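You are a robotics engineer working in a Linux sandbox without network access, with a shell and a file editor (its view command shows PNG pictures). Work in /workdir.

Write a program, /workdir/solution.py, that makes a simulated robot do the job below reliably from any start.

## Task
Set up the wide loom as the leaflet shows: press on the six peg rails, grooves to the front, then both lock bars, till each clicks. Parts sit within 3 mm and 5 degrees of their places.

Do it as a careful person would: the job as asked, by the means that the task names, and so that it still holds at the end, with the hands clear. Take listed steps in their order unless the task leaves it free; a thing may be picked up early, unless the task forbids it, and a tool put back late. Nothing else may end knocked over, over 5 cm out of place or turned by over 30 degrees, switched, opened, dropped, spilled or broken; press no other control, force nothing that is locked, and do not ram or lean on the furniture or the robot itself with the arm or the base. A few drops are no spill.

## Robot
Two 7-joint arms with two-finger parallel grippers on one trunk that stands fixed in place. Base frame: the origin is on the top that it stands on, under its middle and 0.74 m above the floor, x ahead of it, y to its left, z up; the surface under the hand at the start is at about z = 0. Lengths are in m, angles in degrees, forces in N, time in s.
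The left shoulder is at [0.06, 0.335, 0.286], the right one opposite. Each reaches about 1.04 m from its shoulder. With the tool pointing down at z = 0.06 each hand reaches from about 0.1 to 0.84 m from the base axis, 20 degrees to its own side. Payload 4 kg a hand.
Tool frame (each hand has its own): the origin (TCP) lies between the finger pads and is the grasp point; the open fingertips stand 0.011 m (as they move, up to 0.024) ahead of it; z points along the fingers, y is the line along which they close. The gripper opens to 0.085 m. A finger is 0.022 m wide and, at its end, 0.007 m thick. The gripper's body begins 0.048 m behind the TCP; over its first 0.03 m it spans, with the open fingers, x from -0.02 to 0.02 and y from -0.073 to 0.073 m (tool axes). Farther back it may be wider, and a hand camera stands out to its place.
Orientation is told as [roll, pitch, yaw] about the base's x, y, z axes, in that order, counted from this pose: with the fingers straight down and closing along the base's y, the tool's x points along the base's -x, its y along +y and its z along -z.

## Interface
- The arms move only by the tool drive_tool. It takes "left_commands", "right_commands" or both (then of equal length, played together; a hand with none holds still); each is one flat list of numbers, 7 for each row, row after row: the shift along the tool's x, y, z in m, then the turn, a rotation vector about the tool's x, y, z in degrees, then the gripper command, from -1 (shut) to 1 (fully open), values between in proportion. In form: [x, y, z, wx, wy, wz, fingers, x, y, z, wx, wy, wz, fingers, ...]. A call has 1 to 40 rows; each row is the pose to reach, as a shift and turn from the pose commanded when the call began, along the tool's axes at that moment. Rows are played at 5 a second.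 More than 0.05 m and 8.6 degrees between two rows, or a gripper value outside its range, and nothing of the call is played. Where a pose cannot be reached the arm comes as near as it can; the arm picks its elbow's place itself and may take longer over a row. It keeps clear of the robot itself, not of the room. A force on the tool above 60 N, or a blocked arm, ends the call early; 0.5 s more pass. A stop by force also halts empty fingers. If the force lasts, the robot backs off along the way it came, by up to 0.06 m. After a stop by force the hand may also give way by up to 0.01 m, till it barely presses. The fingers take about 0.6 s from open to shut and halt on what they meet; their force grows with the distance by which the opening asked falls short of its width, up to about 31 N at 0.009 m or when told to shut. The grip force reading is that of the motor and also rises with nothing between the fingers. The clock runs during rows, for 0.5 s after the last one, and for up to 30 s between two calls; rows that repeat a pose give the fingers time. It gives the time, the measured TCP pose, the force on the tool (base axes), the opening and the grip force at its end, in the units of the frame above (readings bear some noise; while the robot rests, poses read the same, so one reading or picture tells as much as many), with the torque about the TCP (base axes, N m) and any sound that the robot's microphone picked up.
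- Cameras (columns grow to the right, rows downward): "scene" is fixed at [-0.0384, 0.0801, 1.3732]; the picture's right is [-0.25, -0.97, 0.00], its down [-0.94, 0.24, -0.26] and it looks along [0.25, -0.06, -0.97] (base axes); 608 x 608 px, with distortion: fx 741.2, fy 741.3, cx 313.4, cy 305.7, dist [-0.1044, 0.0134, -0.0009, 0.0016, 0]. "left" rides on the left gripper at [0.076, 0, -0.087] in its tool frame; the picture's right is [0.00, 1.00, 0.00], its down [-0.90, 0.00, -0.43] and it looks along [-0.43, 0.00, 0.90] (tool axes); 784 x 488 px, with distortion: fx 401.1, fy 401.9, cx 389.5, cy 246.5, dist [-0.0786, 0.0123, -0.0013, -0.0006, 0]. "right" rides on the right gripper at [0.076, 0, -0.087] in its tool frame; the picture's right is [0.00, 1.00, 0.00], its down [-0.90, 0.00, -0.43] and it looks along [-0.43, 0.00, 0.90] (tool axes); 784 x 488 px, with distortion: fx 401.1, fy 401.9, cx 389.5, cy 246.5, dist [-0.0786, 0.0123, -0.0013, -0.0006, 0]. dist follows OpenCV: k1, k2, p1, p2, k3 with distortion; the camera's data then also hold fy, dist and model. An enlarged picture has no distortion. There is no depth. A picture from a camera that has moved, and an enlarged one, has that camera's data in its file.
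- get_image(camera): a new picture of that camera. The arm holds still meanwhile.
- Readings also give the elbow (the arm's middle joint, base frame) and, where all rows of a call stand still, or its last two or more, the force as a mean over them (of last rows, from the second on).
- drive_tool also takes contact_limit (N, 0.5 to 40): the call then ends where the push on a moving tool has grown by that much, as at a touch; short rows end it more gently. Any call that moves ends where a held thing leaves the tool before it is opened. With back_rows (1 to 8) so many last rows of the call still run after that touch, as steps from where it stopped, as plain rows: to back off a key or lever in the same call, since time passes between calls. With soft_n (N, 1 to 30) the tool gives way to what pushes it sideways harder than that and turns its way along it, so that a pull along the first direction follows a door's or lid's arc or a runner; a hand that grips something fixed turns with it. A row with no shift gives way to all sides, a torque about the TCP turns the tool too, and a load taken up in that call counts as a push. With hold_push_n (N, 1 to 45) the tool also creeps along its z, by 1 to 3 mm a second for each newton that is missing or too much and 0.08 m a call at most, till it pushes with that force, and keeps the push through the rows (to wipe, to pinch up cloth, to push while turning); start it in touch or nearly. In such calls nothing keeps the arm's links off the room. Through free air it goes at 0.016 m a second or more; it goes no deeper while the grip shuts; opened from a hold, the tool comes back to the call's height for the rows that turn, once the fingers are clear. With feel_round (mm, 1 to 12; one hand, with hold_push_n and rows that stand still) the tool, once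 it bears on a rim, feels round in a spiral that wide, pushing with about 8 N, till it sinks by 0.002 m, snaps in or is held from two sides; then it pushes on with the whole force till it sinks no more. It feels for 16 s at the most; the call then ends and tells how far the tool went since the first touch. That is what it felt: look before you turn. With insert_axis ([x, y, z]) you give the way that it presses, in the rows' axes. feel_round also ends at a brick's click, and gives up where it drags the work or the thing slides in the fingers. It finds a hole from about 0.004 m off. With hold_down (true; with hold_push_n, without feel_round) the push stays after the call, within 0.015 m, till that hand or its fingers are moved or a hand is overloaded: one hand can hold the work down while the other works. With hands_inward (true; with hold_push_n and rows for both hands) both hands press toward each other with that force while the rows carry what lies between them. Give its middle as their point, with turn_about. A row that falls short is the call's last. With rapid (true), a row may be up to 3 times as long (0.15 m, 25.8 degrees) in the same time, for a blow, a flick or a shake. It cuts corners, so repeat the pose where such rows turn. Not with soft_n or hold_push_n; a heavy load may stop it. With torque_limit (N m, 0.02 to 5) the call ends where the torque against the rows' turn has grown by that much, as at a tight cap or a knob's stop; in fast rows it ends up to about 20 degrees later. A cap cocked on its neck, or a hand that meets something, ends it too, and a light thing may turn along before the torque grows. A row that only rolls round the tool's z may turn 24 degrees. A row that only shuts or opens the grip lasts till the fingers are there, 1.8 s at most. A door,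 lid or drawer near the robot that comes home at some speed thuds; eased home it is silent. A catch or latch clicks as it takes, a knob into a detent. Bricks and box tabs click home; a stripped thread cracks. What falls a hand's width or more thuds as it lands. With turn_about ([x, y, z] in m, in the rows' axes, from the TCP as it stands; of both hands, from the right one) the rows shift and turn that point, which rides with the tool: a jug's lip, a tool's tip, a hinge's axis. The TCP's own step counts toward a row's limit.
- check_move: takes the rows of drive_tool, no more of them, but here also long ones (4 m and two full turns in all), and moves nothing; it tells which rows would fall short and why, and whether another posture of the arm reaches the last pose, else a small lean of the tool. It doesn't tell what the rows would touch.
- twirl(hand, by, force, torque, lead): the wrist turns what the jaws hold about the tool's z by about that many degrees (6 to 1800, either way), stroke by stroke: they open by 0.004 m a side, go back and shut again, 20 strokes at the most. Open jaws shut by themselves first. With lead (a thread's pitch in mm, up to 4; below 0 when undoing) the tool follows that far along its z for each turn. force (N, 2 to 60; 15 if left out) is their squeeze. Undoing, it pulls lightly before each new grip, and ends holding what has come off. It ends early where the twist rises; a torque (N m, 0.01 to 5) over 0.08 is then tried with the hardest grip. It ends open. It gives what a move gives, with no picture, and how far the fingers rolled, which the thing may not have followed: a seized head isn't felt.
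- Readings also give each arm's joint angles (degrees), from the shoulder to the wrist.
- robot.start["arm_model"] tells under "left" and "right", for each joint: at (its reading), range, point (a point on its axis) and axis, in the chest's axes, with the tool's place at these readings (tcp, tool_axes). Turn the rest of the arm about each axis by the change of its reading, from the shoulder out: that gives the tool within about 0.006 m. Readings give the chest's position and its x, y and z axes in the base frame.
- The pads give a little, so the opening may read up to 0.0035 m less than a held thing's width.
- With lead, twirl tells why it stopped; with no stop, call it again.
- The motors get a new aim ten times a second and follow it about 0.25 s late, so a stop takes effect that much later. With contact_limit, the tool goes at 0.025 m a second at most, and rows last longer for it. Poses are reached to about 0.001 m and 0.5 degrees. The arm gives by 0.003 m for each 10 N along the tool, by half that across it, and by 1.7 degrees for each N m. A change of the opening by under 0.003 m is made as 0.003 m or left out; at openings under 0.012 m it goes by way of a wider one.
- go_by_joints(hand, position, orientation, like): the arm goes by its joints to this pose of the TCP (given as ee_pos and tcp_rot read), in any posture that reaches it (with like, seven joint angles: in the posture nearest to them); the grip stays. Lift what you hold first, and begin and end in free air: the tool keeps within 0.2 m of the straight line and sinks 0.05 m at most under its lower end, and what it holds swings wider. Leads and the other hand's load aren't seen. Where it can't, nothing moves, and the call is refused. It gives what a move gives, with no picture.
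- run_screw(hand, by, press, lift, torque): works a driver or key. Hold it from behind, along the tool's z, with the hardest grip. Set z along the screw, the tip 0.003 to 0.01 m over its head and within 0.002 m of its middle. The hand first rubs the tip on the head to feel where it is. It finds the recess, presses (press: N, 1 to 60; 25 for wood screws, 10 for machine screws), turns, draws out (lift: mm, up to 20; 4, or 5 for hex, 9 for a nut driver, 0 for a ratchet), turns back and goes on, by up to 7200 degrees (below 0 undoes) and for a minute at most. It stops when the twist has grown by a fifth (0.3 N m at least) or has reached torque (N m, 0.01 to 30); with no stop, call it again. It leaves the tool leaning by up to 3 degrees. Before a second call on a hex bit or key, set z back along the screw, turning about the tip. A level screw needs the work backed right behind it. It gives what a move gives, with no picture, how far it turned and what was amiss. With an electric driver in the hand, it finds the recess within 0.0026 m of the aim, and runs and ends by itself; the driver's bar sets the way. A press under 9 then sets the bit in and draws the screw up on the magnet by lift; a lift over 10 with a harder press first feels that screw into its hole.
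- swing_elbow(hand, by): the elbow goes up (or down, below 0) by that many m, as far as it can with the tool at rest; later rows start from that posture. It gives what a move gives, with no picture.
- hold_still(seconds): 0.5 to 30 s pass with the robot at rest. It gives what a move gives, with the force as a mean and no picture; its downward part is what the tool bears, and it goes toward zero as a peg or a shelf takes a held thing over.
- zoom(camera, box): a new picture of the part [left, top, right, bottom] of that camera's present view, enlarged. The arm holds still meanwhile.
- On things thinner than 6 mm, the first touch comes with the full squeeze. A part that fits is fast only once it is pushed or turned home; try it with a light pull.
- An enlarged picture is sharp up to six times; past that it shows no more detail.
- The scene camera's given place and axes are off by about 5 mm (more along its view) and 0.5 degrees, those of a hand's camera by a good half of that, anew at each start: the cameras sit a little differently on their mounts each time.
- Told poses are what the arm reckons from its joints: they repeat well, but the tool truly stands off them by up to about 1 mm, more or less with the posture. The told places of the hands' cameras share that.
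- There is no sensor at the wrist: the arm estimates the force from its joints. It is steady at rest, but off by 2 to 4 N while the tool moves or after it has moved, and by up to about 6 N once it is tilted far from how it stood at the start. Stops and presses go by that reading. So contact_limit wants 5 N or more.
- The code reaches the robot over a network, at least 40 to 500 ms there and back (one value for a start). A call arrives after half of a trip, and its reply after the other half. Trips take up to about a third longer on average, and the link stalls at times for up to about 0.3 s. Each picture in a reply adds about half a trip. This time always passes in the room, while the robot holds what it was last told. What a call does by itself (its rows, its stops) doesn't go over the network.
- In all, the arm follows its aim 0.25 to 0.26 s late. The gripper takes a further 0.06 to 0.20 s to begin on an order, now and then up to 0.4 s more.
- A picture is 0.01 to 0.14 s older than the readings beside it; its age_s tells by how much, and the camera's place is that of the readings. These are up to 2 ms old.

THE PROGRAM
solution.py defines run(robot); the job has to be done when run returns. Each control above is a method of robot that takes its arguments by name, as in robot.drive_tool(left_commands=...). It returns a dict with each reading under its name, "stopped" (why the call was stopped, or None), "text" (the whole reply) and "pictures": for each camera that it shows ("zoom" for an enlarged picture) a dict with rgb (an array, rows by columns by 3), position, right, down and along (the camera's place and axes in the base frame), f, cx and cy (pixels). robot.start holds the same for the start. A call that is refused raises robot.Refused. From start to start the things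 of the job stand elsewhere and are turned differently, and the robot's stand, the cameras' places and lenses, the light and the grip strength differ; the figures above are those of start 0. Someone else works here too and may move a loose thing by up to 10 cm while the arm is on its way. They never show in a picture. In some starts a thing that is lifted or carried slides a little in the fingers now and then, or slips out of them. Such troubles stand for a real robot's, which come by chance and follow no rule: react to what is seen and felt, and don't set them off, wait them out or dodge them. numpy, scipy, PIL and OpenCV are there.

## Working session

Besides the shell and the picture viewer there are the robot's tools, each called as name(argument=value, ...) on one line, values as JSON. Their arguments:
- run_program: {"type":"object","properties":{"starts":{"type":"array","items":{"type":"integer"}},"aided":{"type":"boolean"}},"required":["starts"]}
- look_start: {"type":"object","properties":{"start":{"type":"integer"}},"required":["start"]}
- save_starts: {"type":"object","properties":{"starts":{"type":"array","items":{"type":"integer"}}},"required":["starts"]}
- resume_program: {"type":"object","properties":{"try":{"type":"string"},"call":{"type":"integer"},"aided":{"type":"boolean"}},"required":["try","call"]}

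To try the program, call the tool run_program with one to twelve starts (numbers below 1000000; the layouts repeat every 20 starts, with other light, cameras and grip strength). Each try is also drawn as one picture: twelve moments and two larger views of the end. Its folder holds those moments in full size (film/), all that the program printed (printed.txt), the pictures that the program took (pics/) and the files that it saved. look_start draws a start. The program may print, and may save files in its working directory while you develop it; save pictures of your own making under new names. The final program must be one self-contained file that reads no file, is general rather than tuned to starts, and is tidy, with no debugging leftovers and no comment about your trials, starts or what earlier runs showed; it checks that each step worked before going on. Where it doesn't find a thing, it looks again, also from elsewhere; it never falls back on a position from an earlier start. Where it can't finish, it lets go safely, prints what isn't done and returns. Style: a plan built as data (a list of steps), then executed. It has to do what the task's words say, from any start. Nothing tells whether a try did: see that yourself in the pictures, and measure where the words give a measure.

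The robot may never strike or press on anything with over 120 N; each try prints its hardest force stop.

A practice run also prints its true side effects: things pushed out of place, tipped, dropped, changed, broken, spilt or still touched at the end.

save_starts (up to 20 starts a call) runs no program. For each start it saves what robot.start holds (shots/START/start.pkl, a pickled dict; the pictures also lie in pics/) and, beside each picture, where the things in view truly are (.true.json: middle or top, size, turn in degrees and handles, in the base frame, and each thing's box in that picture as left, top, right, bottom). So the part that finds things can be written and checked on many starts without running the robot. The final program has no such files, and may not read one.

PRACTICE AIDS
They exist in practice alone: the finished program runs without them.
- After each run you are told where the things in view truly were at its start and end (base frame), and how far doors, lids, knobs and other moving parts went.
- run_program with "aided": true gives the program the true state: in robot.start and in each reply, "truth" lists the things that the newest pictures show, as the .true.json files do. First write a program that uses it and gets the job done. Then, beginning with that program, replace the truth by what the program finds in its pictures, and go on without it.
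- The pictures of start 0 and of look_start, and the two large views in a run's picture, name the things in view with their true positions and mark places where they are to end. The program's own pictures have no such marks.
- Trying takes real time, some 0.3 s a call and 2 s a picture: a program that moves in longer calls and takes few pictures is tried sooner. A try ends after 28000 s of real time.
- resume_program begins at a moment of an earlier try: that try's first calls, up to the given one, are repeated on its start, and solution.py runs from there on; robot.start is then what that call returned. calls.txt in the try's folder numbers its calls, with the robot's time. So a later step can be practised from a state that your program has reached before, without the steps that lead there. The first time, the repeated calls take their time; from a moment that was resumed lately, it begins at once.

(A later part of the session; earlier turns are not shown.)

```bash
# ---------------------------------------------------------------- choosing grips

LEANS = (0, 7, -7, 14, -14, 20, -20)
STAND_UP_SWING = 60     # past the tipping point, so that the part drops onto its foot
CARRY_HEIGHT = 0.068    # of a carried part's underside


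@dataclass
class Grip:
    """The tool's pose in a part's frame, the width that is squeezed and the opening to come in with."""
    pose: np.ndarray
    width: float
    opening: float
    cost: float = 0.0


@dataclass
class Transfer:
    """Which arm takes a part how, and the pose that the part is to get."""
    arm: Arm
    grip: Grip
    goal: np.ndarray
    cost: float


def pinch(frame, floor, width, place, lean):
    """A grip across a frame's x from above, with its camera to the frame's -y and its tips at a height."""
    lowest_corner = 0.011 * abs(np.sin(np.radians(lean)))
    return (frame @ shift(0, -place, floor + lowest_corner) @ turn("x", -lean)
            @ pointing_down((0, 0, fingertip_reach(width)), 90))


def upright_grips(kind):
    """Grips across an upright part, off its middle so that the camera sees its near end."""
    for flip, lean, (rank, place), margin in itertools.product(
            (np.eye(4), END_FOR_END), LEANS, enumerate(kind.grip_places), (0.012, 0.006)):
        if lean >= 0 or kind.has_front:
            yield Grip(pinch(flip, kind.grip_floor, kind.grip_width, place, lean), kind.grip_width,
                       kind.grip_width + margin, 0.06 * abs(lean) + 1.5 * rank + (margin < 0.01))


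def lengthwise_grips(kind, pose):
    """Grips on the pegs or handle of a part that lies on its side, with the camera on their side."""
    up = np.sign(pose[2, 0])
    axes = np.c_[[0, 0, 1], [0, up, 0], [-up, 0, 0]]
    for rank, (middle, width) in enumerate(kind.side_grips):
        height = fingertip_reach(width) + 0.0013 - kind.width / 2
        foot = kind.hulls[0][:, 2].max()
        yield Grip(rigid(axes, (up * height, middle, foot + 0.0128)), width, width + 0.004, 0.3 * (rank // 2))


def rough_grips(kind, pose):
    """Grips across a part on whichever of its sides is uppermost."""
    up = pose[2, :3]
    roll = 90 * round(np.degrees(np.arctan2(up[0], up[2])) / 90)
    if abs(roll) == 90:
        frame, width, floor = shift(z=kind.height / 2) @ turn("y", roll), kind.height, 0.0015 - kind.width / 2
        places = (0.0, 0.02, 0.04) if kind.has_front else (0.0,)
    else:
        frame, width, floor = turn("y", roll), kind.width, 0.0015 if roll == 0 else -0.012
        places = (0.0, 0.02, 0.04, 0.06)
    for flip, lean, place, margin in itertools.product((np.eye(4), END_FOR_END), LEANS, places, (0.014, 0.006)):
        yield Grip(pinch(frame @ flip, floor, width, place, lean), width, width + margin,
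                   0.06 * abs(lean) + 40 * place + (margin < 0.01))


def clearance(points, obstacles):
    """Least distance from some points to the table and to boxes given as (pose, corners); below 0 inside."""
    least = points[:, 2].min()
    for pose, corners in obstacles:
        local = apply(inverse(pose), points)
        outside = np.maximum(corners.min(0) - local, local - corners.max(0))
        least = min(least, (np.linalg.norm(np.maximum(outside, 0), axis=1) + np.minimum(outside.max(1), 0)).min())
    return least


def part_points(kind):
    """Points all over a part's boxes, in its own frame."""
    return np.vstack([block(*(np.linspace(low, high, n) / MM for low, high, n in zip(h.min(0), h.max(0), (2, 30, 2))))
                      for h in kind.hulls])


def best_transfer(arms, pose, grips, goals, obstacles):
    """The cheapest way to take a part from a pose to one of some (pose, cost) goals; None if there is none."""
    best = None

    def crowding(tool, opening):
        skin = apply(tool, hand_points(opening))
        gap = min(clearance(skin + rise * UP, obstacles) for rise in (0, 0.008, 0.016, 0.03))
        return np.inf if gap < -0.003 else 3000 * max(0.0008 - gap, 0)

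    for grip in sorted(grips, key=lambda g: g.cost):
        if best is not None and grip.cost >= best.cost:
            break
        start = pose @ grip.pose
        at_start = grip.cost + crowding(start, grip.opening)
        for arm in arms if np.isfinite(at_start) else ():
            taking = at_start + arm.strain(start) + 0.2 * arm.parked + 0.5 * np.linalg.norm(arm.chain.reach(start))
            for goal, cost in sorted(goals, key=lambda g: g[1]):
                if taking + cost >= (np.inf if best is None else best.cost):
                    break
                end = goal @ grip.pose
                total = taking + cost + arm.strain(end)
                if np.isfinite(total):
                    total += crowding(end, grip.width + 0.005)
                if total < (np.inf if best is None else best.cost):
                    best = Transfer(arm, grip, goal, total)
    return best
EOF
cat > src/f_job.py <<'EOF'


# ---------------------------------------------------------------- the job

NARROW = 0.024          # opening that leaves the hand camera a free view to both sides
GROOVE_PROOF = 25.0     # evidence needed for a rail's direction
PRESS_STEP, MOST_PRESS = 0.003, 38.0
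TRIES = 10


class Job:
    """What is known of the plate and the parts, and the steps that work on them."""

    def __init__(self, robot):
        self.robot = robot
        self.room = Room()
        self.arms = [Arm(robot, name, self.room) for name in ("right", "left")]
        self.scene_gains = white_balance(robot.start["pictures"]["scene"]["rgb"])
        self.plate = None
        self.loose = []
        self.seated = []
        self.spots = []     # level places on the boards where rails lay

    # ---- what is where

    def loom_shape(self):
        return PLATE + [solid for seat in self.seated for solid in moved(KINDS[seat.colour].shape, seat.pose)]

    def obstacles(self, but=None):
        boxes = [(self.plate, hull) for hull in PLATE_HULLS]
        boxes += [(self.plate @ seat.pose, hull) for seat in self.seated for hull in KINDS[seat.colour].hulls]
        return boxes + [(part.pose, hull) for part in self.loose if part is not but for hull in part.kind.hulls]

    def missing(self, colour):
        """How many parts of a colour are neither seated nor known to lie somewhere."""
        return (sum(seat.colour == colour and seat not in self.seated for seat in SEATS)
                - sum(part.colour == colour for part in self.loose))

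    def scene(self):
        return View(self.robot.get_image(camera="scene")["pictures"]["scene"], self.scene_gains)

    # ---- moving the hands about

    def park(self, arm):
        if arm.parked:
            return
        place = (0.15, 0.62) if arm.side > 0 else (0.33, max(self.room.right + 0.13, -0.50))
        azimuth = heading(np.array(place) - arm.chain.shoulder[:2])
        arm.rise_to(0.13)
        arm.move(pointing_down((*place, 0.27), azimuth + 180), NARROW)
        arm.straighten(20)
        arm.parked = True

    def use(self, arm):
        """Get the other arm out of the way and this one above everything."""
        for other in self.arms:
            if other is not arm:
                self.park(other)
        arm.rise_to(0.085)
        if arm.load is None and abs(arm.angles[2] - ELBOW_SWING) > 45:
            arm.rise_to(0.14)
            arm.straighten(45)

    def look_at(self, point, height, yaws=range(0, 360, 30), aside=0.0, arms=None):
        """A view from a hand whose camera has a point in the free upper part of its picture."""
        options = []
        for arm, yaw, extra in itertools.product(arms or self.arms, yaws, (0, 0.04, 0.08, 0.14)):
            pose = pointing_down((*point[:2], height + extra), yaw) @ shift(x=0.36 * (height + extra + 0.07) - 0.076)
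            pose = shift(*turn("z", yaws[0])[:3, 1] * aside) @ pose
            turning = abs(wrap(yaw - heading(-arm.pose[:3, 0])))
            options.append((30 * extra + 0.3 * arm.parked + 0.003 * turning
                            + 2 * np.linalg.norm(arm.chain.reach(pose)), arm, pose))
        best = (np.inf, None, None)
        for cost, arm, pose in sorted(options, key=lambda option: option[0]):
            if cost < best[0]:
                best = min(best, (cost + arm.strain(pose), arm, pose), key=lambda option: option[0])
        _, arm, pose = best
        if arm is None:
            return None
        self.use(arm)
        arm.move(pose, NARROW if arm.load is None else None)
        return arm.look()

    # ---- finding the plate and the parts

    def see_plate(self, view):
        """Update the plate's pose from a view; tells whether it was found."""
        shape = self.loom_shape()
        result = None
        if self.plate is not None:
            flat = levelled(self.plate)
            flat[2, 3] = PLATE_TOP
            result = fit(shape, [view], flat, spread([5, 5, 1], [0.25, 0.25, 2]))
        if result is None or not result.holds(0.7, 150):
            others = [r for r in (result, find_plate(view, shape)) if r is not None and r.holds(0.6, 150)]
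            result = min(others, key=lambda r: r.misfit, default=None)
        if result is not None:
            self.plate = result.pose
        return result is not None

    def seek_plate(self, arms=None):
        """Look for the plate where it was, where the scene camera shows mint, and then all over."""
        def places():
            if self.plate is not None:
                yield self.plate[:2, 3]
            patch = mint_patch(self.scene())
            if patch is not None:
                yield patch.mean(0)
            yield from ((0.30, y) for y in (0.1, -0.1, 0.3))

        for place, height in ((p, h) for p in places() for h in (0.20, 0.28)):
            view = self.look_at(place, height, arms=arms)
            if view is None:
                continue
            for arm in arms or ():
                if arm.load is not None:
                    view.hide(pieces(arm.load.kind.shape, arm.pose @ arm.load.pose), 6)
            if self.see_plate(view):
                return view
        raise Trouble("the plate is nowhere to be seen")

    def take_stock(self, view):
        """Strike off loose parts that are gone from a view, and add those that are new in it."""
        for part in list(self.loose):
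            result = fit(part.kind.shape, [view], part.pose, spread([3, 3, 2], [1, 4, 2]), (6, 3, 2))
            if result.points > 100 and not result.holds(0.55):
                self.loose.remove(part)
        for colour, kind in KINDS.items():
            known = [piece for part in self.loose for piece in pieces(part.kind.shape, part.pose)]
            known += pieces([s for s in self.loom_shape() if s.colour == colour], self.plate)
            for strip in strips(view, colour, known):
                result = identify(view, colour, strip)
                if result is None:
                    continue
                taken = [part.pose for part in self.loose if part.colour == colour]
                taken += [self.plate @ seat.pose for seat in self.seated if seat.colour == colour]
                if all(np.abs(to_twist(inverse(levelled(p)) @ result.pose)[:3] / [0.008, 0.03, 0.008]).max() > 1
                       for p in taken):
                    self.loose.append(Part(colour, settle(kind, [view], result.pose)))

    def search(self, colour, near=None):
        """Look round until every loose part of a colour is accounted for."""
        def places():
            if near is not None:
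                yield near, 0.20, range(0, 360, 30)
            for arm in self.arms:
                self.park(arm)
            scene = self.scene()
            known = [p for part in self.loose for p in pieces(part.kind.shape, part.pose)]
            known += [p for seat in self.seated for p in pieces(KINDS[seat.colour].shape, self.plate @ seat.pose)]
            hints = [s for s in strips(scene, colour, known) if s[0][0] < self.room.front + 0.03 and s[2] > 0.06]
            for middle, angle, _ in sorted(hints, key=lambda s: abs(s[2] - KINDS[colour].length))[:3]:
                yield middle, 0.16, (angle + 90, angle - 90)
            for yaws in ((180, 150, 210), (90, -90)):
                for aside in (0.0, -0.2, 0.2, -0.36, 0.36):
                    yield (0.30, self.plate[1, 3] + aside), 0.24, yaws

        for place, height, yaws in places():
            view = self.look_at(place, height, yaws)
            if view is not None:
                self.see_plate(view)
                self.take_stock(view)
            if self.missing(colour) <= 0:
                return

    def examine(self, part):
        """Measure a part from both sides and, for a rail, tell which way its grooves face."""
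        kind, views, evidence = part.kind, [], 0.0
        axis = heading(part.pose[:3, 1])
        for aside, yaws in ((0.11, (axis, axis + 180)), (-0.11, (axis, axis + 180)),
                            (0.04, (axis + 90,)), (0.04, (axis - 90,)), (0.0, (axis + 45, axis - 135))):
            view = self.look_at(part.pose[:3, 3], 0.12, yaws, aside * (len(yaws) > 1))
            if view is None:
                continue
            result = fit(kind.shape, [view], part.pose, spread([4, 4, 3], [1.5, 8, 2]))
            if result.points > 150 and not result.holds(0.6):
                self.loose.remove(part)
                self.see_plate(view)
                self.take_stock(view)
                raise Trouble(f"a {part.colour} part is no longer where it was")
            views.append(view)
            if kind.has_front:
                evidence += groove_evidence(kind, view, result.pose)
            if len(views) >= 2 and (abs(evidence) > GROOVE_PROOF or not kind.has_front):
                break
        if not views:
            raise Trouble(f"no hand can get a view of a {part.colour} part")
        pose = part.pose @ END_FOR_END if evidence < 0 else part.pose
        pose = fit(kind.shape, views[-2:], pose, ANYHOW, (6, 4, 3, 2)).pose
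        part.pose = settle(kind, views[-2:], pose)
        log('examined', part.colour, len(views), round(evidence), pose, part.pose)

    # ---- taking and putting down

    def see_load(self, arm):
        """Measure how the part sits in the fingers; returns the view with that part left out."""
        kind = arm.load.kind
        view = arm.look()
        held = arm.pose @ arm.load.pose
        result = fit(kind.shape, [view], held, spread([1.5, 4, 1.5], [3, 1, 1]))
        if not result.holds(0.8):
            tries = [fit(kind.shape, [view], held @ shift(0, along, 0) @ turn("x", pitch),
                         spread([2, 8, 4], [5, 3, 2]), (20, 10, 5, 3, 2))
                     for along in (0, -0.012, 0.012) for pitch in (0, -10, 10, -22, 22)]
            result = min([result] + [r for r in tries if r.points > 80], key=lambda r: r.misfit)
        log('load', result, inverse(held) @ result.pose)
        if not result.holds(0.55):
            raise Trouble(f"the {arm.load.colour} part is not in the fingers as it was taken")
        arm.load.pose = inverse(arm.pose) @ result.pose
        view.hide(pieces(kind.shape, result.pose), 3)
        return view

    def pick(self, part, transfer):
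        """Look once more from close by, grip the part and lift it."""
        arm, grip = transfer.arm, transfer.grip
        self.use(arm)
        above = shift(z=0.05) @ part.pose @ grip.pose
        arm.move(shift(z=max(0.09 - above[2, 3], 0)) @ above, grip.opening)
        result = fit(part.kind.shape, [arm.look()], part.pose, ON_LEVEL)
        log('pick', arm.name, result, inverse(part.pose) @ result.pose, grip.cost, transfer.cost)
        if not result.holds(0.55) or np.linalg.norm(result.pose[:3, 3] - part.pose[:3, 3]) > 0.006:
            raise Trouble(f"a {part.colour} part has moved from under the hand")
        part.pose = result.pose
        goal = part.pose @ grip.pose
        arm.move(shift(z=0.022) @ goal, step=0.015)
        if arm.lower(goal) > 0.003:
            raise Trouble("the fingers met something on the way down")
        arm.grip(0)
        log('grip', arm.opening, arm.pose[:3, 3] - goal[:3, 3], arm.force)
        if not grip.width - 0.0045 < arm.opening < grip.width + 0.003:
            raise Trouble(f"the fingers did not close on the {part.colour} part as planned")
        self.loose.remove(part)
        arm.load = Part(part.colour, inverse(grip.pose))
        lowest = min(apply(part.pose, hull)[:, 2].min() for hull in part.kind.hulls)
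        arm.rise_to(arm.pose[2, 3] + max(CARRY_HEIGHT - lowest, 0.04), step=0.015)

    def release(self, arm, margin):
        """Open a little and draw the fingers out along themselves."""
        pose = arm.pose @ arm.load.pose
        arm.load = None
        arm.grip(arm.opening + margin)
        arm.move(arm.pose @ shift(z=-0.045), step=0.012)
        arm.rise_to(0.09)
        return pose

    def put_down(self, arm, goal, margin=0.010):
        """Carry the held part to a free place and leave it there."""
        colour, tool = arm.load.colour, goal @ inverse(arm.load.pose)
        arm.move(shift(z=0.055) @ tool)
        arm.move(shift(z=0.015) @ tool, step=0.015)
        arm.lower(shift(z=0.0007) @ tool)
        pose = self.release(arm, margin)
        self.search(colour, pose[:3, 3])

    def free_spots(self, part, roll):
        """(pose, cost) of the places where a part fits, resting with a roll about its length."""
        kind, spots = part.kind, [(spot, 1.0) for spot in self.spots]
        lowest = min(apply(part.pose, hull)[:, 2].min() for hull in kind.hulls)
        if abs(part.pose[2, 1]) < 1e-3 and abs(lowest - PLATE_TOP) > 0.003:
            middle = apply(part.pose, [0, 0, kind.height / 2])
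            spots.append((shift(*middle[:2], lowest) @ rigid(levelled(part.pose)[:3, :3]), 0.0))
        rolled = turn("y", roll) @ shift(z=-kind.height / 2)
        rolled = shift(z=-apply(rolled, np.vstack(kind.hulls))[:, 2].min()) @ rolled
        points, obstacles, goals = part_points(kind), self.obstacles(part), []
        for (spot, cost), flip, across, along in itertools.product(
                spots, (np.eye(4), END_FOR_END), (0, -0.012, 0.012, -0.024, 0.024), (0, -0.02, 0.02)):
            goal = spot @ shift(across, along) @ flip @ rolled
            gap = clearance(apply(shift(z=0.1) @ goal, points), [(shift(z=0.1) @ p, c) for p, c in obstacles])
            if gap > 0.006:
                goals.append((goal, cost + 20 * (abs(across) + abs(along)) + 150 * max(0.022 - gap, 0)))
        return goals

    def stand_up(self, part):
        """Take a part that lies on its side by its pegs or handle and tip it onto its foot."""
        roll = -np.sign(part.pose[2, 0]) * (90 - STAND_UP_SWING)
        transfer = best_transfer(self.arms, part.pose, lengthwise_grips(part.kind, part.pose),
                                 self.free_spots(part, roll), self.obstacles(part))
        if transfer is None or transfer.cost > 8:
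            return False
        print(f"standing up a {part.colour} part")
        self.pick(part, transfer)
        self.put_down(transfer.arm, transfer.goal, 0.005)
        return True

    def shift_part(self, part):
        """Take a part however it lies and put it down flat at another free place."""
        up = part.pose[2, :3]
        side = 90 * round(np.degrees(np.arctan2(up[0], up[2])) / 90)
        roll = -side if abs(side) < 180 else 145
        goals = [(goal, cost) for goal, cost in self.free_spots(part, roll)
                 if np.abs(goal - part.pose).max() > 0.03]
        transfer = best_transfer(self.arms, part.pose, rough_grips(part.kind, part.pose), goals, self.obstacles(part))
        if transfer is None:
            raise Trouble(f"no hand can get hold of a {part.colour} part")
        print(f"moving a {part.colour} part to a better place")
        self.pick(part, transfer)
        self.put_down(transfer.arm, transfer.goal)

    # ---- pressing on

    def plan_seating(self, part, seat):
        goals = [(self.plate @ seat.pose, 0.0)]
        if not part.kind.has_front:
            goals.append((goals[0][0] @ END_FOR_END, 0.0))
        return best_transfer(self.arms, part.pose, upright_grips(part.kind), goals, self.obstacles(part))

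    def choose_part(self, seat):
        """The loose part of the seat's colour that leaves the shortest ways for it and the others."""
        parts = [part for part in self.loose if part.colour == seat.colour]
        if not parts:
            raise Trouble(f"no loose {seat.colour} part is to be seen")
        seats = [seat] + [s for s in SEATS if s.colour == seat.colour and s is not seat and s not in self.seated]
        places = [(self.plate @ s.pose)[:3, 3] for s in seats]

        def way(part, place):
            shoulder = min((arm.chain.shoulder for arm in self.arms), key=lambda s: abs(s[1] - part.pose[1, 3]))
            cramped = max(0.28 - np.linalg.norm((place - shoulder)[:2]), 0)
            return np.sum((part.pose[:3, 3] - place) ** 2) + 2 * cramped

        return min(itertools.permutations(parts),
                   key=lambda order: sum(way(part, place) for part, place in zip(order, places)))[0]

    def line_up(self, arm, seat):
        """Bring the held part just above its seat, going by pictures that show both it and the plate."""
        kind = arm.load.kind
        for _ in range(8):
            view = self.see_load(arm)
            if not self.see_plate(view):
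                self.seek_plate([arm])
                continue
            held, goal = arm.pose @ arm.load.pose, self.plate @ seat.pose
            if not kind.has_front and held[:3, 1] @ goal[:3, 1] < 0:
                goal = goal @ END_FOR_END
            ends = apply(inverse(goal) @ held, [[0, -kind.length / 2, 0], [0, kind.length / 2, 0]])
            off = np.abs(np.r_[ends[:, 0], ends[:, 1].mean()]).max()
            log('line up', round(off * 1e3, 2), inverse(goal) @ held, self.plate)
            if off < 0.0006 and ends[:, 2].max() < kind.hover + 0.004:
                return ends[:, 2].mean()
            tool = goal @ inverse(arm.load.pose)
            if not np.isfinite(arm.strain(tool)):
                raise Trouble(f"the {seat.name} is out of reach with this grip")
            if off > 0.008:
                arm.rise_to(arm.pose[2, 3] + CARRY_HEIGHT - held[2, 3])
                arm.move(shift(z=CARRY_HEIGHT - goal[2, 3]) @ tool)
            else:
                arm.move(shift(z=kind.hover) @ tool, step=0.012, contact_limit=12)
        raise Trouble(f"the {seat.name} could not be lined up")

    def press(self, arm, height):
        """Push straight down, harder step by step, until the part clicks; tells whether it did."""
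        rest = arm.force[2]
        replies = [arm.play([shift(z=-height * share) @ arm.pose for share in np.linspace(0, 1, 9)[1:]])]
        sunk = height
        while sunk < height + 0.022 and arm.force[2] - rest < MOST_PRESS and not replies[-1]["stopped"]:
            if any(clicked(reply) for reply in replies[:-1]):
                break
            replies.append(arm.nudge(-PRESS_STEP))
            sunk += PRESS_STEP
            log('press', arm.pose[:3, 3], arm.force, replies[-1].get('heard'))
        arm.nudge(max(arm.force[2] - rest - 2, 0) / STIFFNESS)
        return any(clicked(reply) for reply in replies)

    def let_go(self):
        """After trouble: put down whatever a hand still holds, and lift the hands clear."""
        for arm in self.arms:
            try:
                if arm.load is not None and arm.opening > 0.004:
                    arm.rise_to(0.095)
                    part = Part(arm.load.colour, arm.pose @ arm.load.pose)
                    up = part.pose[2, :3]
                    roll = -90 * round(np.degrees(np.arctan2(up[0], up[2])) / 90)
                    goals = sorted(self.free_spots(part, roll), key=lambda g: g[1])
                    goal = next((g for g, _ in goals if np.isfinite(arm.strain(g @ inverse(arm.load.pose)))), None)
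                    if goal is not None:
                        self.put_down(arm, goal)
                    else:
                        arm.lower(shift(z=-0.08) @ arm.pose)
                        self.release(arm, 0.010)
                elif arm.pose[2, 3] < 0.08:
                    arm.grip(arm.opening + 0.006)
                if arm.load is not None:
                    self.lost_at = arm.pose[:3, 3]
                    arm.load = None
                arm.rise_to(0.10)
            except Trouble as trouble:
                print(f"while letting go: {trouble}")

    # ---- the steps of the plan

    def calibrate(self, name):
        """Find a hand camera's mounting error by viewing the plate from four sides."""
        arm = next(arm for arm in self.arms if arm.name == name)
        self.seek_plate([arm])
        sightings = []
        facing = heading(self.plate[:3, 3] - arm.chain.shoulder) + 180
        for swing, height, aside in ((-105, 0.16, 0.04), (-35, 0.13, -0.04), (35, 0.17, 0.04), (105, 0.14, -0.04)):
            view = self.look_at(self.plate[:3, 3], height, [facing + swing], aside, [arm])
            result = view and fit(self.loom_shape(), [view], self.plate, spread([10, 10, 8], [1, 1, 2]), (24, 12, 6, 3, 2))
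            if result and not result.holds(0.7, 150):
                result = find_plate(view, self.loom_shape())
            if result:
                log('sighting', result)
                sightings.append((view.told, inverse(view.pose) @ result.pose))
        if len(sightings) < 3:
            raise Trouble(f"the {name} camera got too few views of the plate")
        mount_error, plate, disagreement = solve_mount(sightings)
        log('mount', name, mount_error, plate, disagreement * 1e3)
        if disagreement > 0.0025:
            raise Trouble(f"the {name} camera's views of the plate disagree")
        arm.mount_error, self.plate = mount_error, plate

    def survey(self, name):
        """Note the parts on one hand's side of the plate."""
        arm = next(arm for arm in self.arms if arm.name == name)
        for aside in (0.16, 0.36):
            view = self.look_at((0.33, self.plate[1, 3] + arm.side * aside), 0.24, (180, 150, 210), arms=[arm])
            if view is not None:
                self.take_stock(view)
        for part in self.loose:
            log('stock', part.colour, part.pose)

    def count_parts(self):
        """Make sure that every part is found, and note the room that they mark out."""
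        for colour in KINDS:
            if self.missing(colour) > 0:
                self.search(colour)
            if self.missing(colour) > 0:
                raise Trouble(f"a {colour} part is nowhere to be seen")
        places = np.array([part.pose[:3, 3] for part in self.loose])
        self.room.front = max(self.room.front, places[:, 0].max() + 0.03)
        self.room.right = min(self.room.right, places[:, 1].min() - 0.28)
        self.spots = [shift(z=LEVELS[1] - part.pose[2, 3]) @ levelled(part.pose)
                      for part in self.loose if part.kind.has_front]

    def press_on(self, seat):
        """Fetch a part of the seat's colour, setting it right first if need be, and press it home."""
        for _ in range(4):
            if self.missing(seat.colour) > 0:
                self.search(seat.colour, self.lost_at)
            self.lost_at = None
            part = self.choose_part(seat)
            self.examine(part)
            transfer = self.plan_seating(part, seat) if tilt(part.pose) < 20 else None
            if transfer is not None:
                break
            if not (abs(part.pose[2, 0]) > 0.999 and self.stand_up(part)):
                self.shift_part(part)
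        else:
            raise Trouble(f"a {seat.colour} part could not be set upright within reach")
        arm = transfer.arm
        self.pick(part, transfer)
        arm.move(shift(z=CARRY_HEIGHT - transfer.goal[2, 3]) @ transfer.goal @ transfer.grip.pose)
        for _ in range(3):
            height = self.line_up(arm, seat)
            if self.press(arm, height):
                self.seated.append(seat)
                self.release(arm, 0.008)
                print(f"{seat.name}: clicked home")
                return
            arm.move(shift(z=height + 0.003) @ arm.pose, step=0.004)
        raise Trouble(f"the {seat.name} did not click")

    def inspect(self):
        """Measure every part against its place on the plate."""
        view = self.seek_plate()
        for seat in SEATS:
            others = [s for other in SEATS if other is not seat and other.colour == "purple"
                      for s in pieces(KINDS["purple"].shape, self.plate @ other.pose)]
            usable = view.usable
            view.hide(others)
            place = self.plate @ seat.pose
            result = fit(KINDS[seat.colour].shape, [view], place, spread([3, 1, 1], [1, 1, 2]), (6, 3, 2))
            view.usable = usable
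            off = to_twist(inverse(place) @ result.pose)
            gap, angle = np.linalg.norm(off[:3]), np.degrees(np.linalg.norm(off[3:]))
            verdict = "in place" if result.holds(0.55, 40) and gap < 0.003 and angle < 5 else "NOT confirmed"
            print(f"{seat.name}: {verdict} ({gap / MM:.1f} mm, {angle:.1f} degrees off)")

    def clear_hands(self):
        for arm in self.arms:
            self.park(arm)


def clicked(reply):
    return any(sound in str(reply.get("heard") or "") for sound in ("snap", "click"))


PLAN = [
    ("calibrate the right camera", Job.calibrate, "right"),
    ("survey the right side", Job.survey, "right"),
    ("calibrate the left camera", Job.calibrate, "left"),
    ("survey the left side", Job.survey, "left"),
    ("count the parts", Job.count_parts),
    *((f"press on the {seat.name}", Job.press_on, seat)
      for colour in ("pink", "blue", "purple") for seat in SEATS if seat.colour == colour),
    ("inspect the loom", Job.inspect),
    ("clear the hands", Job.clear_hands),
]


def run(robot):
    job = Job(robot)
    job.lost_at = None
    for number, (name, action, *arguments) in enumerate(PLAN):
        for _ in range(TRIES):
            try:
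                action(job, *arguments)
                break
            except Trouble as trouble:
                print(f"{name}: {trouble}")
                job.let_go()
        else:
            print("Not done: " + "; ".join(step[0] for step in PLAN[number:]))
            return
    print("The loom is set up.")
EOF
cat > dev/log.py <<'EOF'


import time as _t
def _f(x):
    if isinstance(x, Fit): return f'[m{x.match:.2f} q{x.misfit:.2f} n{x.points}]'
    if isinstance(x, np.ndarray) and x.shape == (4, 4):
        e = Rotation.from_matrix(x[:3, :3]).as_euler('ZXY', degrees=True)
        return '<%.1f %.1f %.1f|y%.1f p%.1f r%.1f>' % (*(x[:3, 3] * 1e3), *e)
    if isinstance(x, np.ndarray): return str(np.round(x, 4).tolist())
    if isinstance(x, float): return '%.4g' % x
    return str(x)
_clock = [0, 0]
def log(*a): print(' ', '%.0f#%d' % tuple(_clock), *map(_f, a))
_read = Arm.read
def _r(self, reply):
    _clock[0] = reply['clock']
    r = _read(self, reply)
    extra = {k: v for k, v in reply.items() if v and not k.startswith(('left_', 'right_', 'chest', 'clock', 'text', 'pictures', 'truth', 'arm_model')) and 'joints allow' not in k}
    if extra and extra != {'heard': 'snap'}: log('REPLY', self.name, extra, self.pose[:3, 3], self.angles)
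    return r
Arm.read = _r
_run = run
def run(robot):
    class Count:
        Refused = robot.Refused
        start = robot.start
        def __getattr__(self, n):
            def call(**k):
                _clock[1] += 1
                return getattr(robot, n)(**k)
            return call
    _run(Count())
    print('cpu', round(_t.process_time(), 1))
EOF
cat > build.sh <<'EOF'
#!/bin/bash
cd /workdir; cat src/a_geometry.py src/b_vision.py src/c_find.py src/d_arm.py src/e_plan.py src/f_job.py dev/log.py > solution.py; python3 -c "import solution"
EOF
chmod +x build.sh; ./build.sh; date
```

```text
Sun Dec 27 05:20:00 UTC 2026
```

run_program(starts=[0])

```text
start 0: the program ran to its end; ended at 767 s after 445 calls; force stops 0; side effects: none; picture: runs/006_start0/film.png
truly, at the start (base frame, m): wide loom plate middle [0.286, -0.018, 0.017], turned -95.0 degrees; pink peg rail middle [0.308, 0.177, 0.019], turned -93.0 degrees; blue peg rail middle [0.316, 0.307, 0.019], turned -93.0 degrees; pink peg rail middle [0.33, -0.293, 0.014], turned -100.0 degrees; blue peg rail middle [0.312, 0.242, 0.019], turned -93.0 degrees; pink peg rail middle [0.33, -0.215, 0.019], turned -91.0 degrees; blue peg rail middle [0.327, -0.345, 0.019], turned -91.0 degrees; purple lock bar middle [0.445, 0.234, 0.021], turned -93.0 degrees; purple lock bar middle [0.462, -0.283, 0.021], turned -91.0 degrees; wide loom leaflet middle [0.606, -0.05, 0.133], turned -91.0 degrees; right rail board middle [0.357, -0.281, 0.004], turned -91.0 degrees; left rail board middle [0.34, 0.24, 0.004], turned -93.0 degrees
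truly, at the end (base frame, m): wide loom plate middle [0.287, -0.017, 0.017], turned -95.0 degrees; pink peg rail middle [0.293, 0.057, 0.027], turned -95.0 degrees; blue peg rail middle [0.29, 0.027, 0.027], turned -95.0 degrees; pink peg rail middle [0.283, -0.062, 0.027], turned -95.0 degrees; blue peg rail middle [0.285, -0.032, 0.027], turned -95.0 degrees; pink peg rail middle [0.288, -0.002, 0.027], turned -95.0 degrees; blue peg rail middle [0.287, -0.079, 0.025], turned -95.0 degrees; purple lock bar middle [0.445, 0.234, 0.021], turned -93.0 degrees; purple lock bar middle [0.462, -0.283, 0.021], turned -91.0 degrees; right rail board middle [0.357, -0.281, 0.004], turned -91.0 degrees; yellow tie-dyed t-shirt middle [0.306, 0.521, 0.034], its own corners (two of the hem, then the upper outer ends) [[0.385, 0.529, 0.002], [0.314, 0.518, 0.001], [0.257, 0.619, 0.001], [0.36, 0.445, 0.001]], the middle of its top edge [0.218, 0.545, 0.008], 20% lying open; wide loom leaflet middle [0.606, -0.05, 0.133], turned -91.0 degrees
0 r0.1>
  632#372 line up 0.48 <-0.4 -0.4 10.3|y-0.1 p-0.3 r-0.0> <286.5 -18.3 16.0|y-94.6 p-0.1 r-0.1>
  636#374 press [0.3057, -0.0942, 0.0416] [-3.3, -1.8, 14.5] None
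  638#375 press [0.3057, -0.0942, 0.0415] [-4.3, -2.5, 20.0] None
  639#376 press [0.3056, -0.0944, 0.0413] [-5.6, -3.5, 27.8] None
  640#377 press [0.3056, -0.0943, 0.0412] [-7.1, -4.5, 35.7] None
  642#378 press [0.3055, -0.0943, 0.0411] [-8.3, -5.6, 43.5] None
  645#381 load [m0.84 q0.48 n357] <0.1 1.1 -0.0|y-0.1 p0.6 r-0.1>
  645#381 line up 1.48 <-0.7 1.5 14.1|y-0.1 p0.4 r-0.0> <286.2 -18.0 16.0|y-94.6 p-0.1 r-0.1>
  646#383 load [m0.83 q0.54 n362] <0.1 1.2 0.0|y-0.0 p-0.1 r0.1>
  646#383 line up 1.18 <0.0 1.2 10.2|y-0.1 p-0.2 r0.1> <286.2 -18.1 16.2|y-94.6 p-0.1 r-0.1>
  648#385 load [m0.84 q0.54 n370] <-0.2 1.0 -0.1|y0.0 p-0.1 r0.1>
  648#385 line up 0.73 <-0.3 0.7 10.3|y-0.1 p-0.2 r0.2> <286.2 -18.3 16.1|y-94.6 p-0.1 r-0.1>
  650#387 load [m0.82 q0.57 n370] <-0.0 0.4 0.1|y-0.0 p0.1 r0.0>
  650#387 line up 0.62 <0.4 0.4 9.5|y-0.2 p0.4 r0.1> <286.3 -18.2 16.3|y-94.6 p-0.1 r-0.1>
  652#389 load [m0.82 q0.57 n375] <0.1 0.6 -0.2|y0.1 p-0.1 r0.0>
  652#389 line up 1.37 <-0.4 1.4 9.9|y0.4 p-0.3 r-0.2> <286.2 -18.2 16.1|y-94.6 p-0.1 r-0.1>
  653#391 load [m0.80 q0.64 n382] <-0.3 1.1 0.2|y-0.0 p-0.0 r0.2>
  653#391 line up 0.47 <0.4 0.5 10.3|y0.0 p0.0 r0.2> <286.4 -18.2 16.2|y-94.6 p-0.1 r-0.1>
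  658#393 press [0.3001, -0.0948, 0.0414] [-1.9, -1.2, 11.6] None
  659#394 press [0.3, -0.0948, 0.0413] [-3.5, -2.3, 19.6] None
  660#395 press [0.3, -0.0948, 0.0412] [-4.8, -3.1, 27.3] None
  662#396 press [0.2999, -0.0948, 0.0411] [-6.3, -3.8, 35.1] None
  663#397 press [0.3001, -0.0945, 0.0411] [-7.6, -4.7, 42.8] None
press on the blue rail in lane 6: the blue rail in lane 6 did not click
press on the blue rail in lane 6: a blue part is no longer where it was
press on the blue rail in lane 6: a blue part is no longer where it was
press on the blue rail in lane 6: a blue part is no longer where it was
press on the blue rail in lane 6: a blue part is no longer where it was
press on the blue rail in lane 6: a blue part is no longer where it was
press on the blue rail in lane 6: a blue part is no longer where it was
press on the blue rail in lane 6: a blue part is no longer where it was
press on the blue rail in lane 6: a blue part is no longer where it was
Not done: press on the blue rail in lane 6; press on the front lock bar; press on the back lock bar; inspect the loom; clear the hands
cpu 119.3
```

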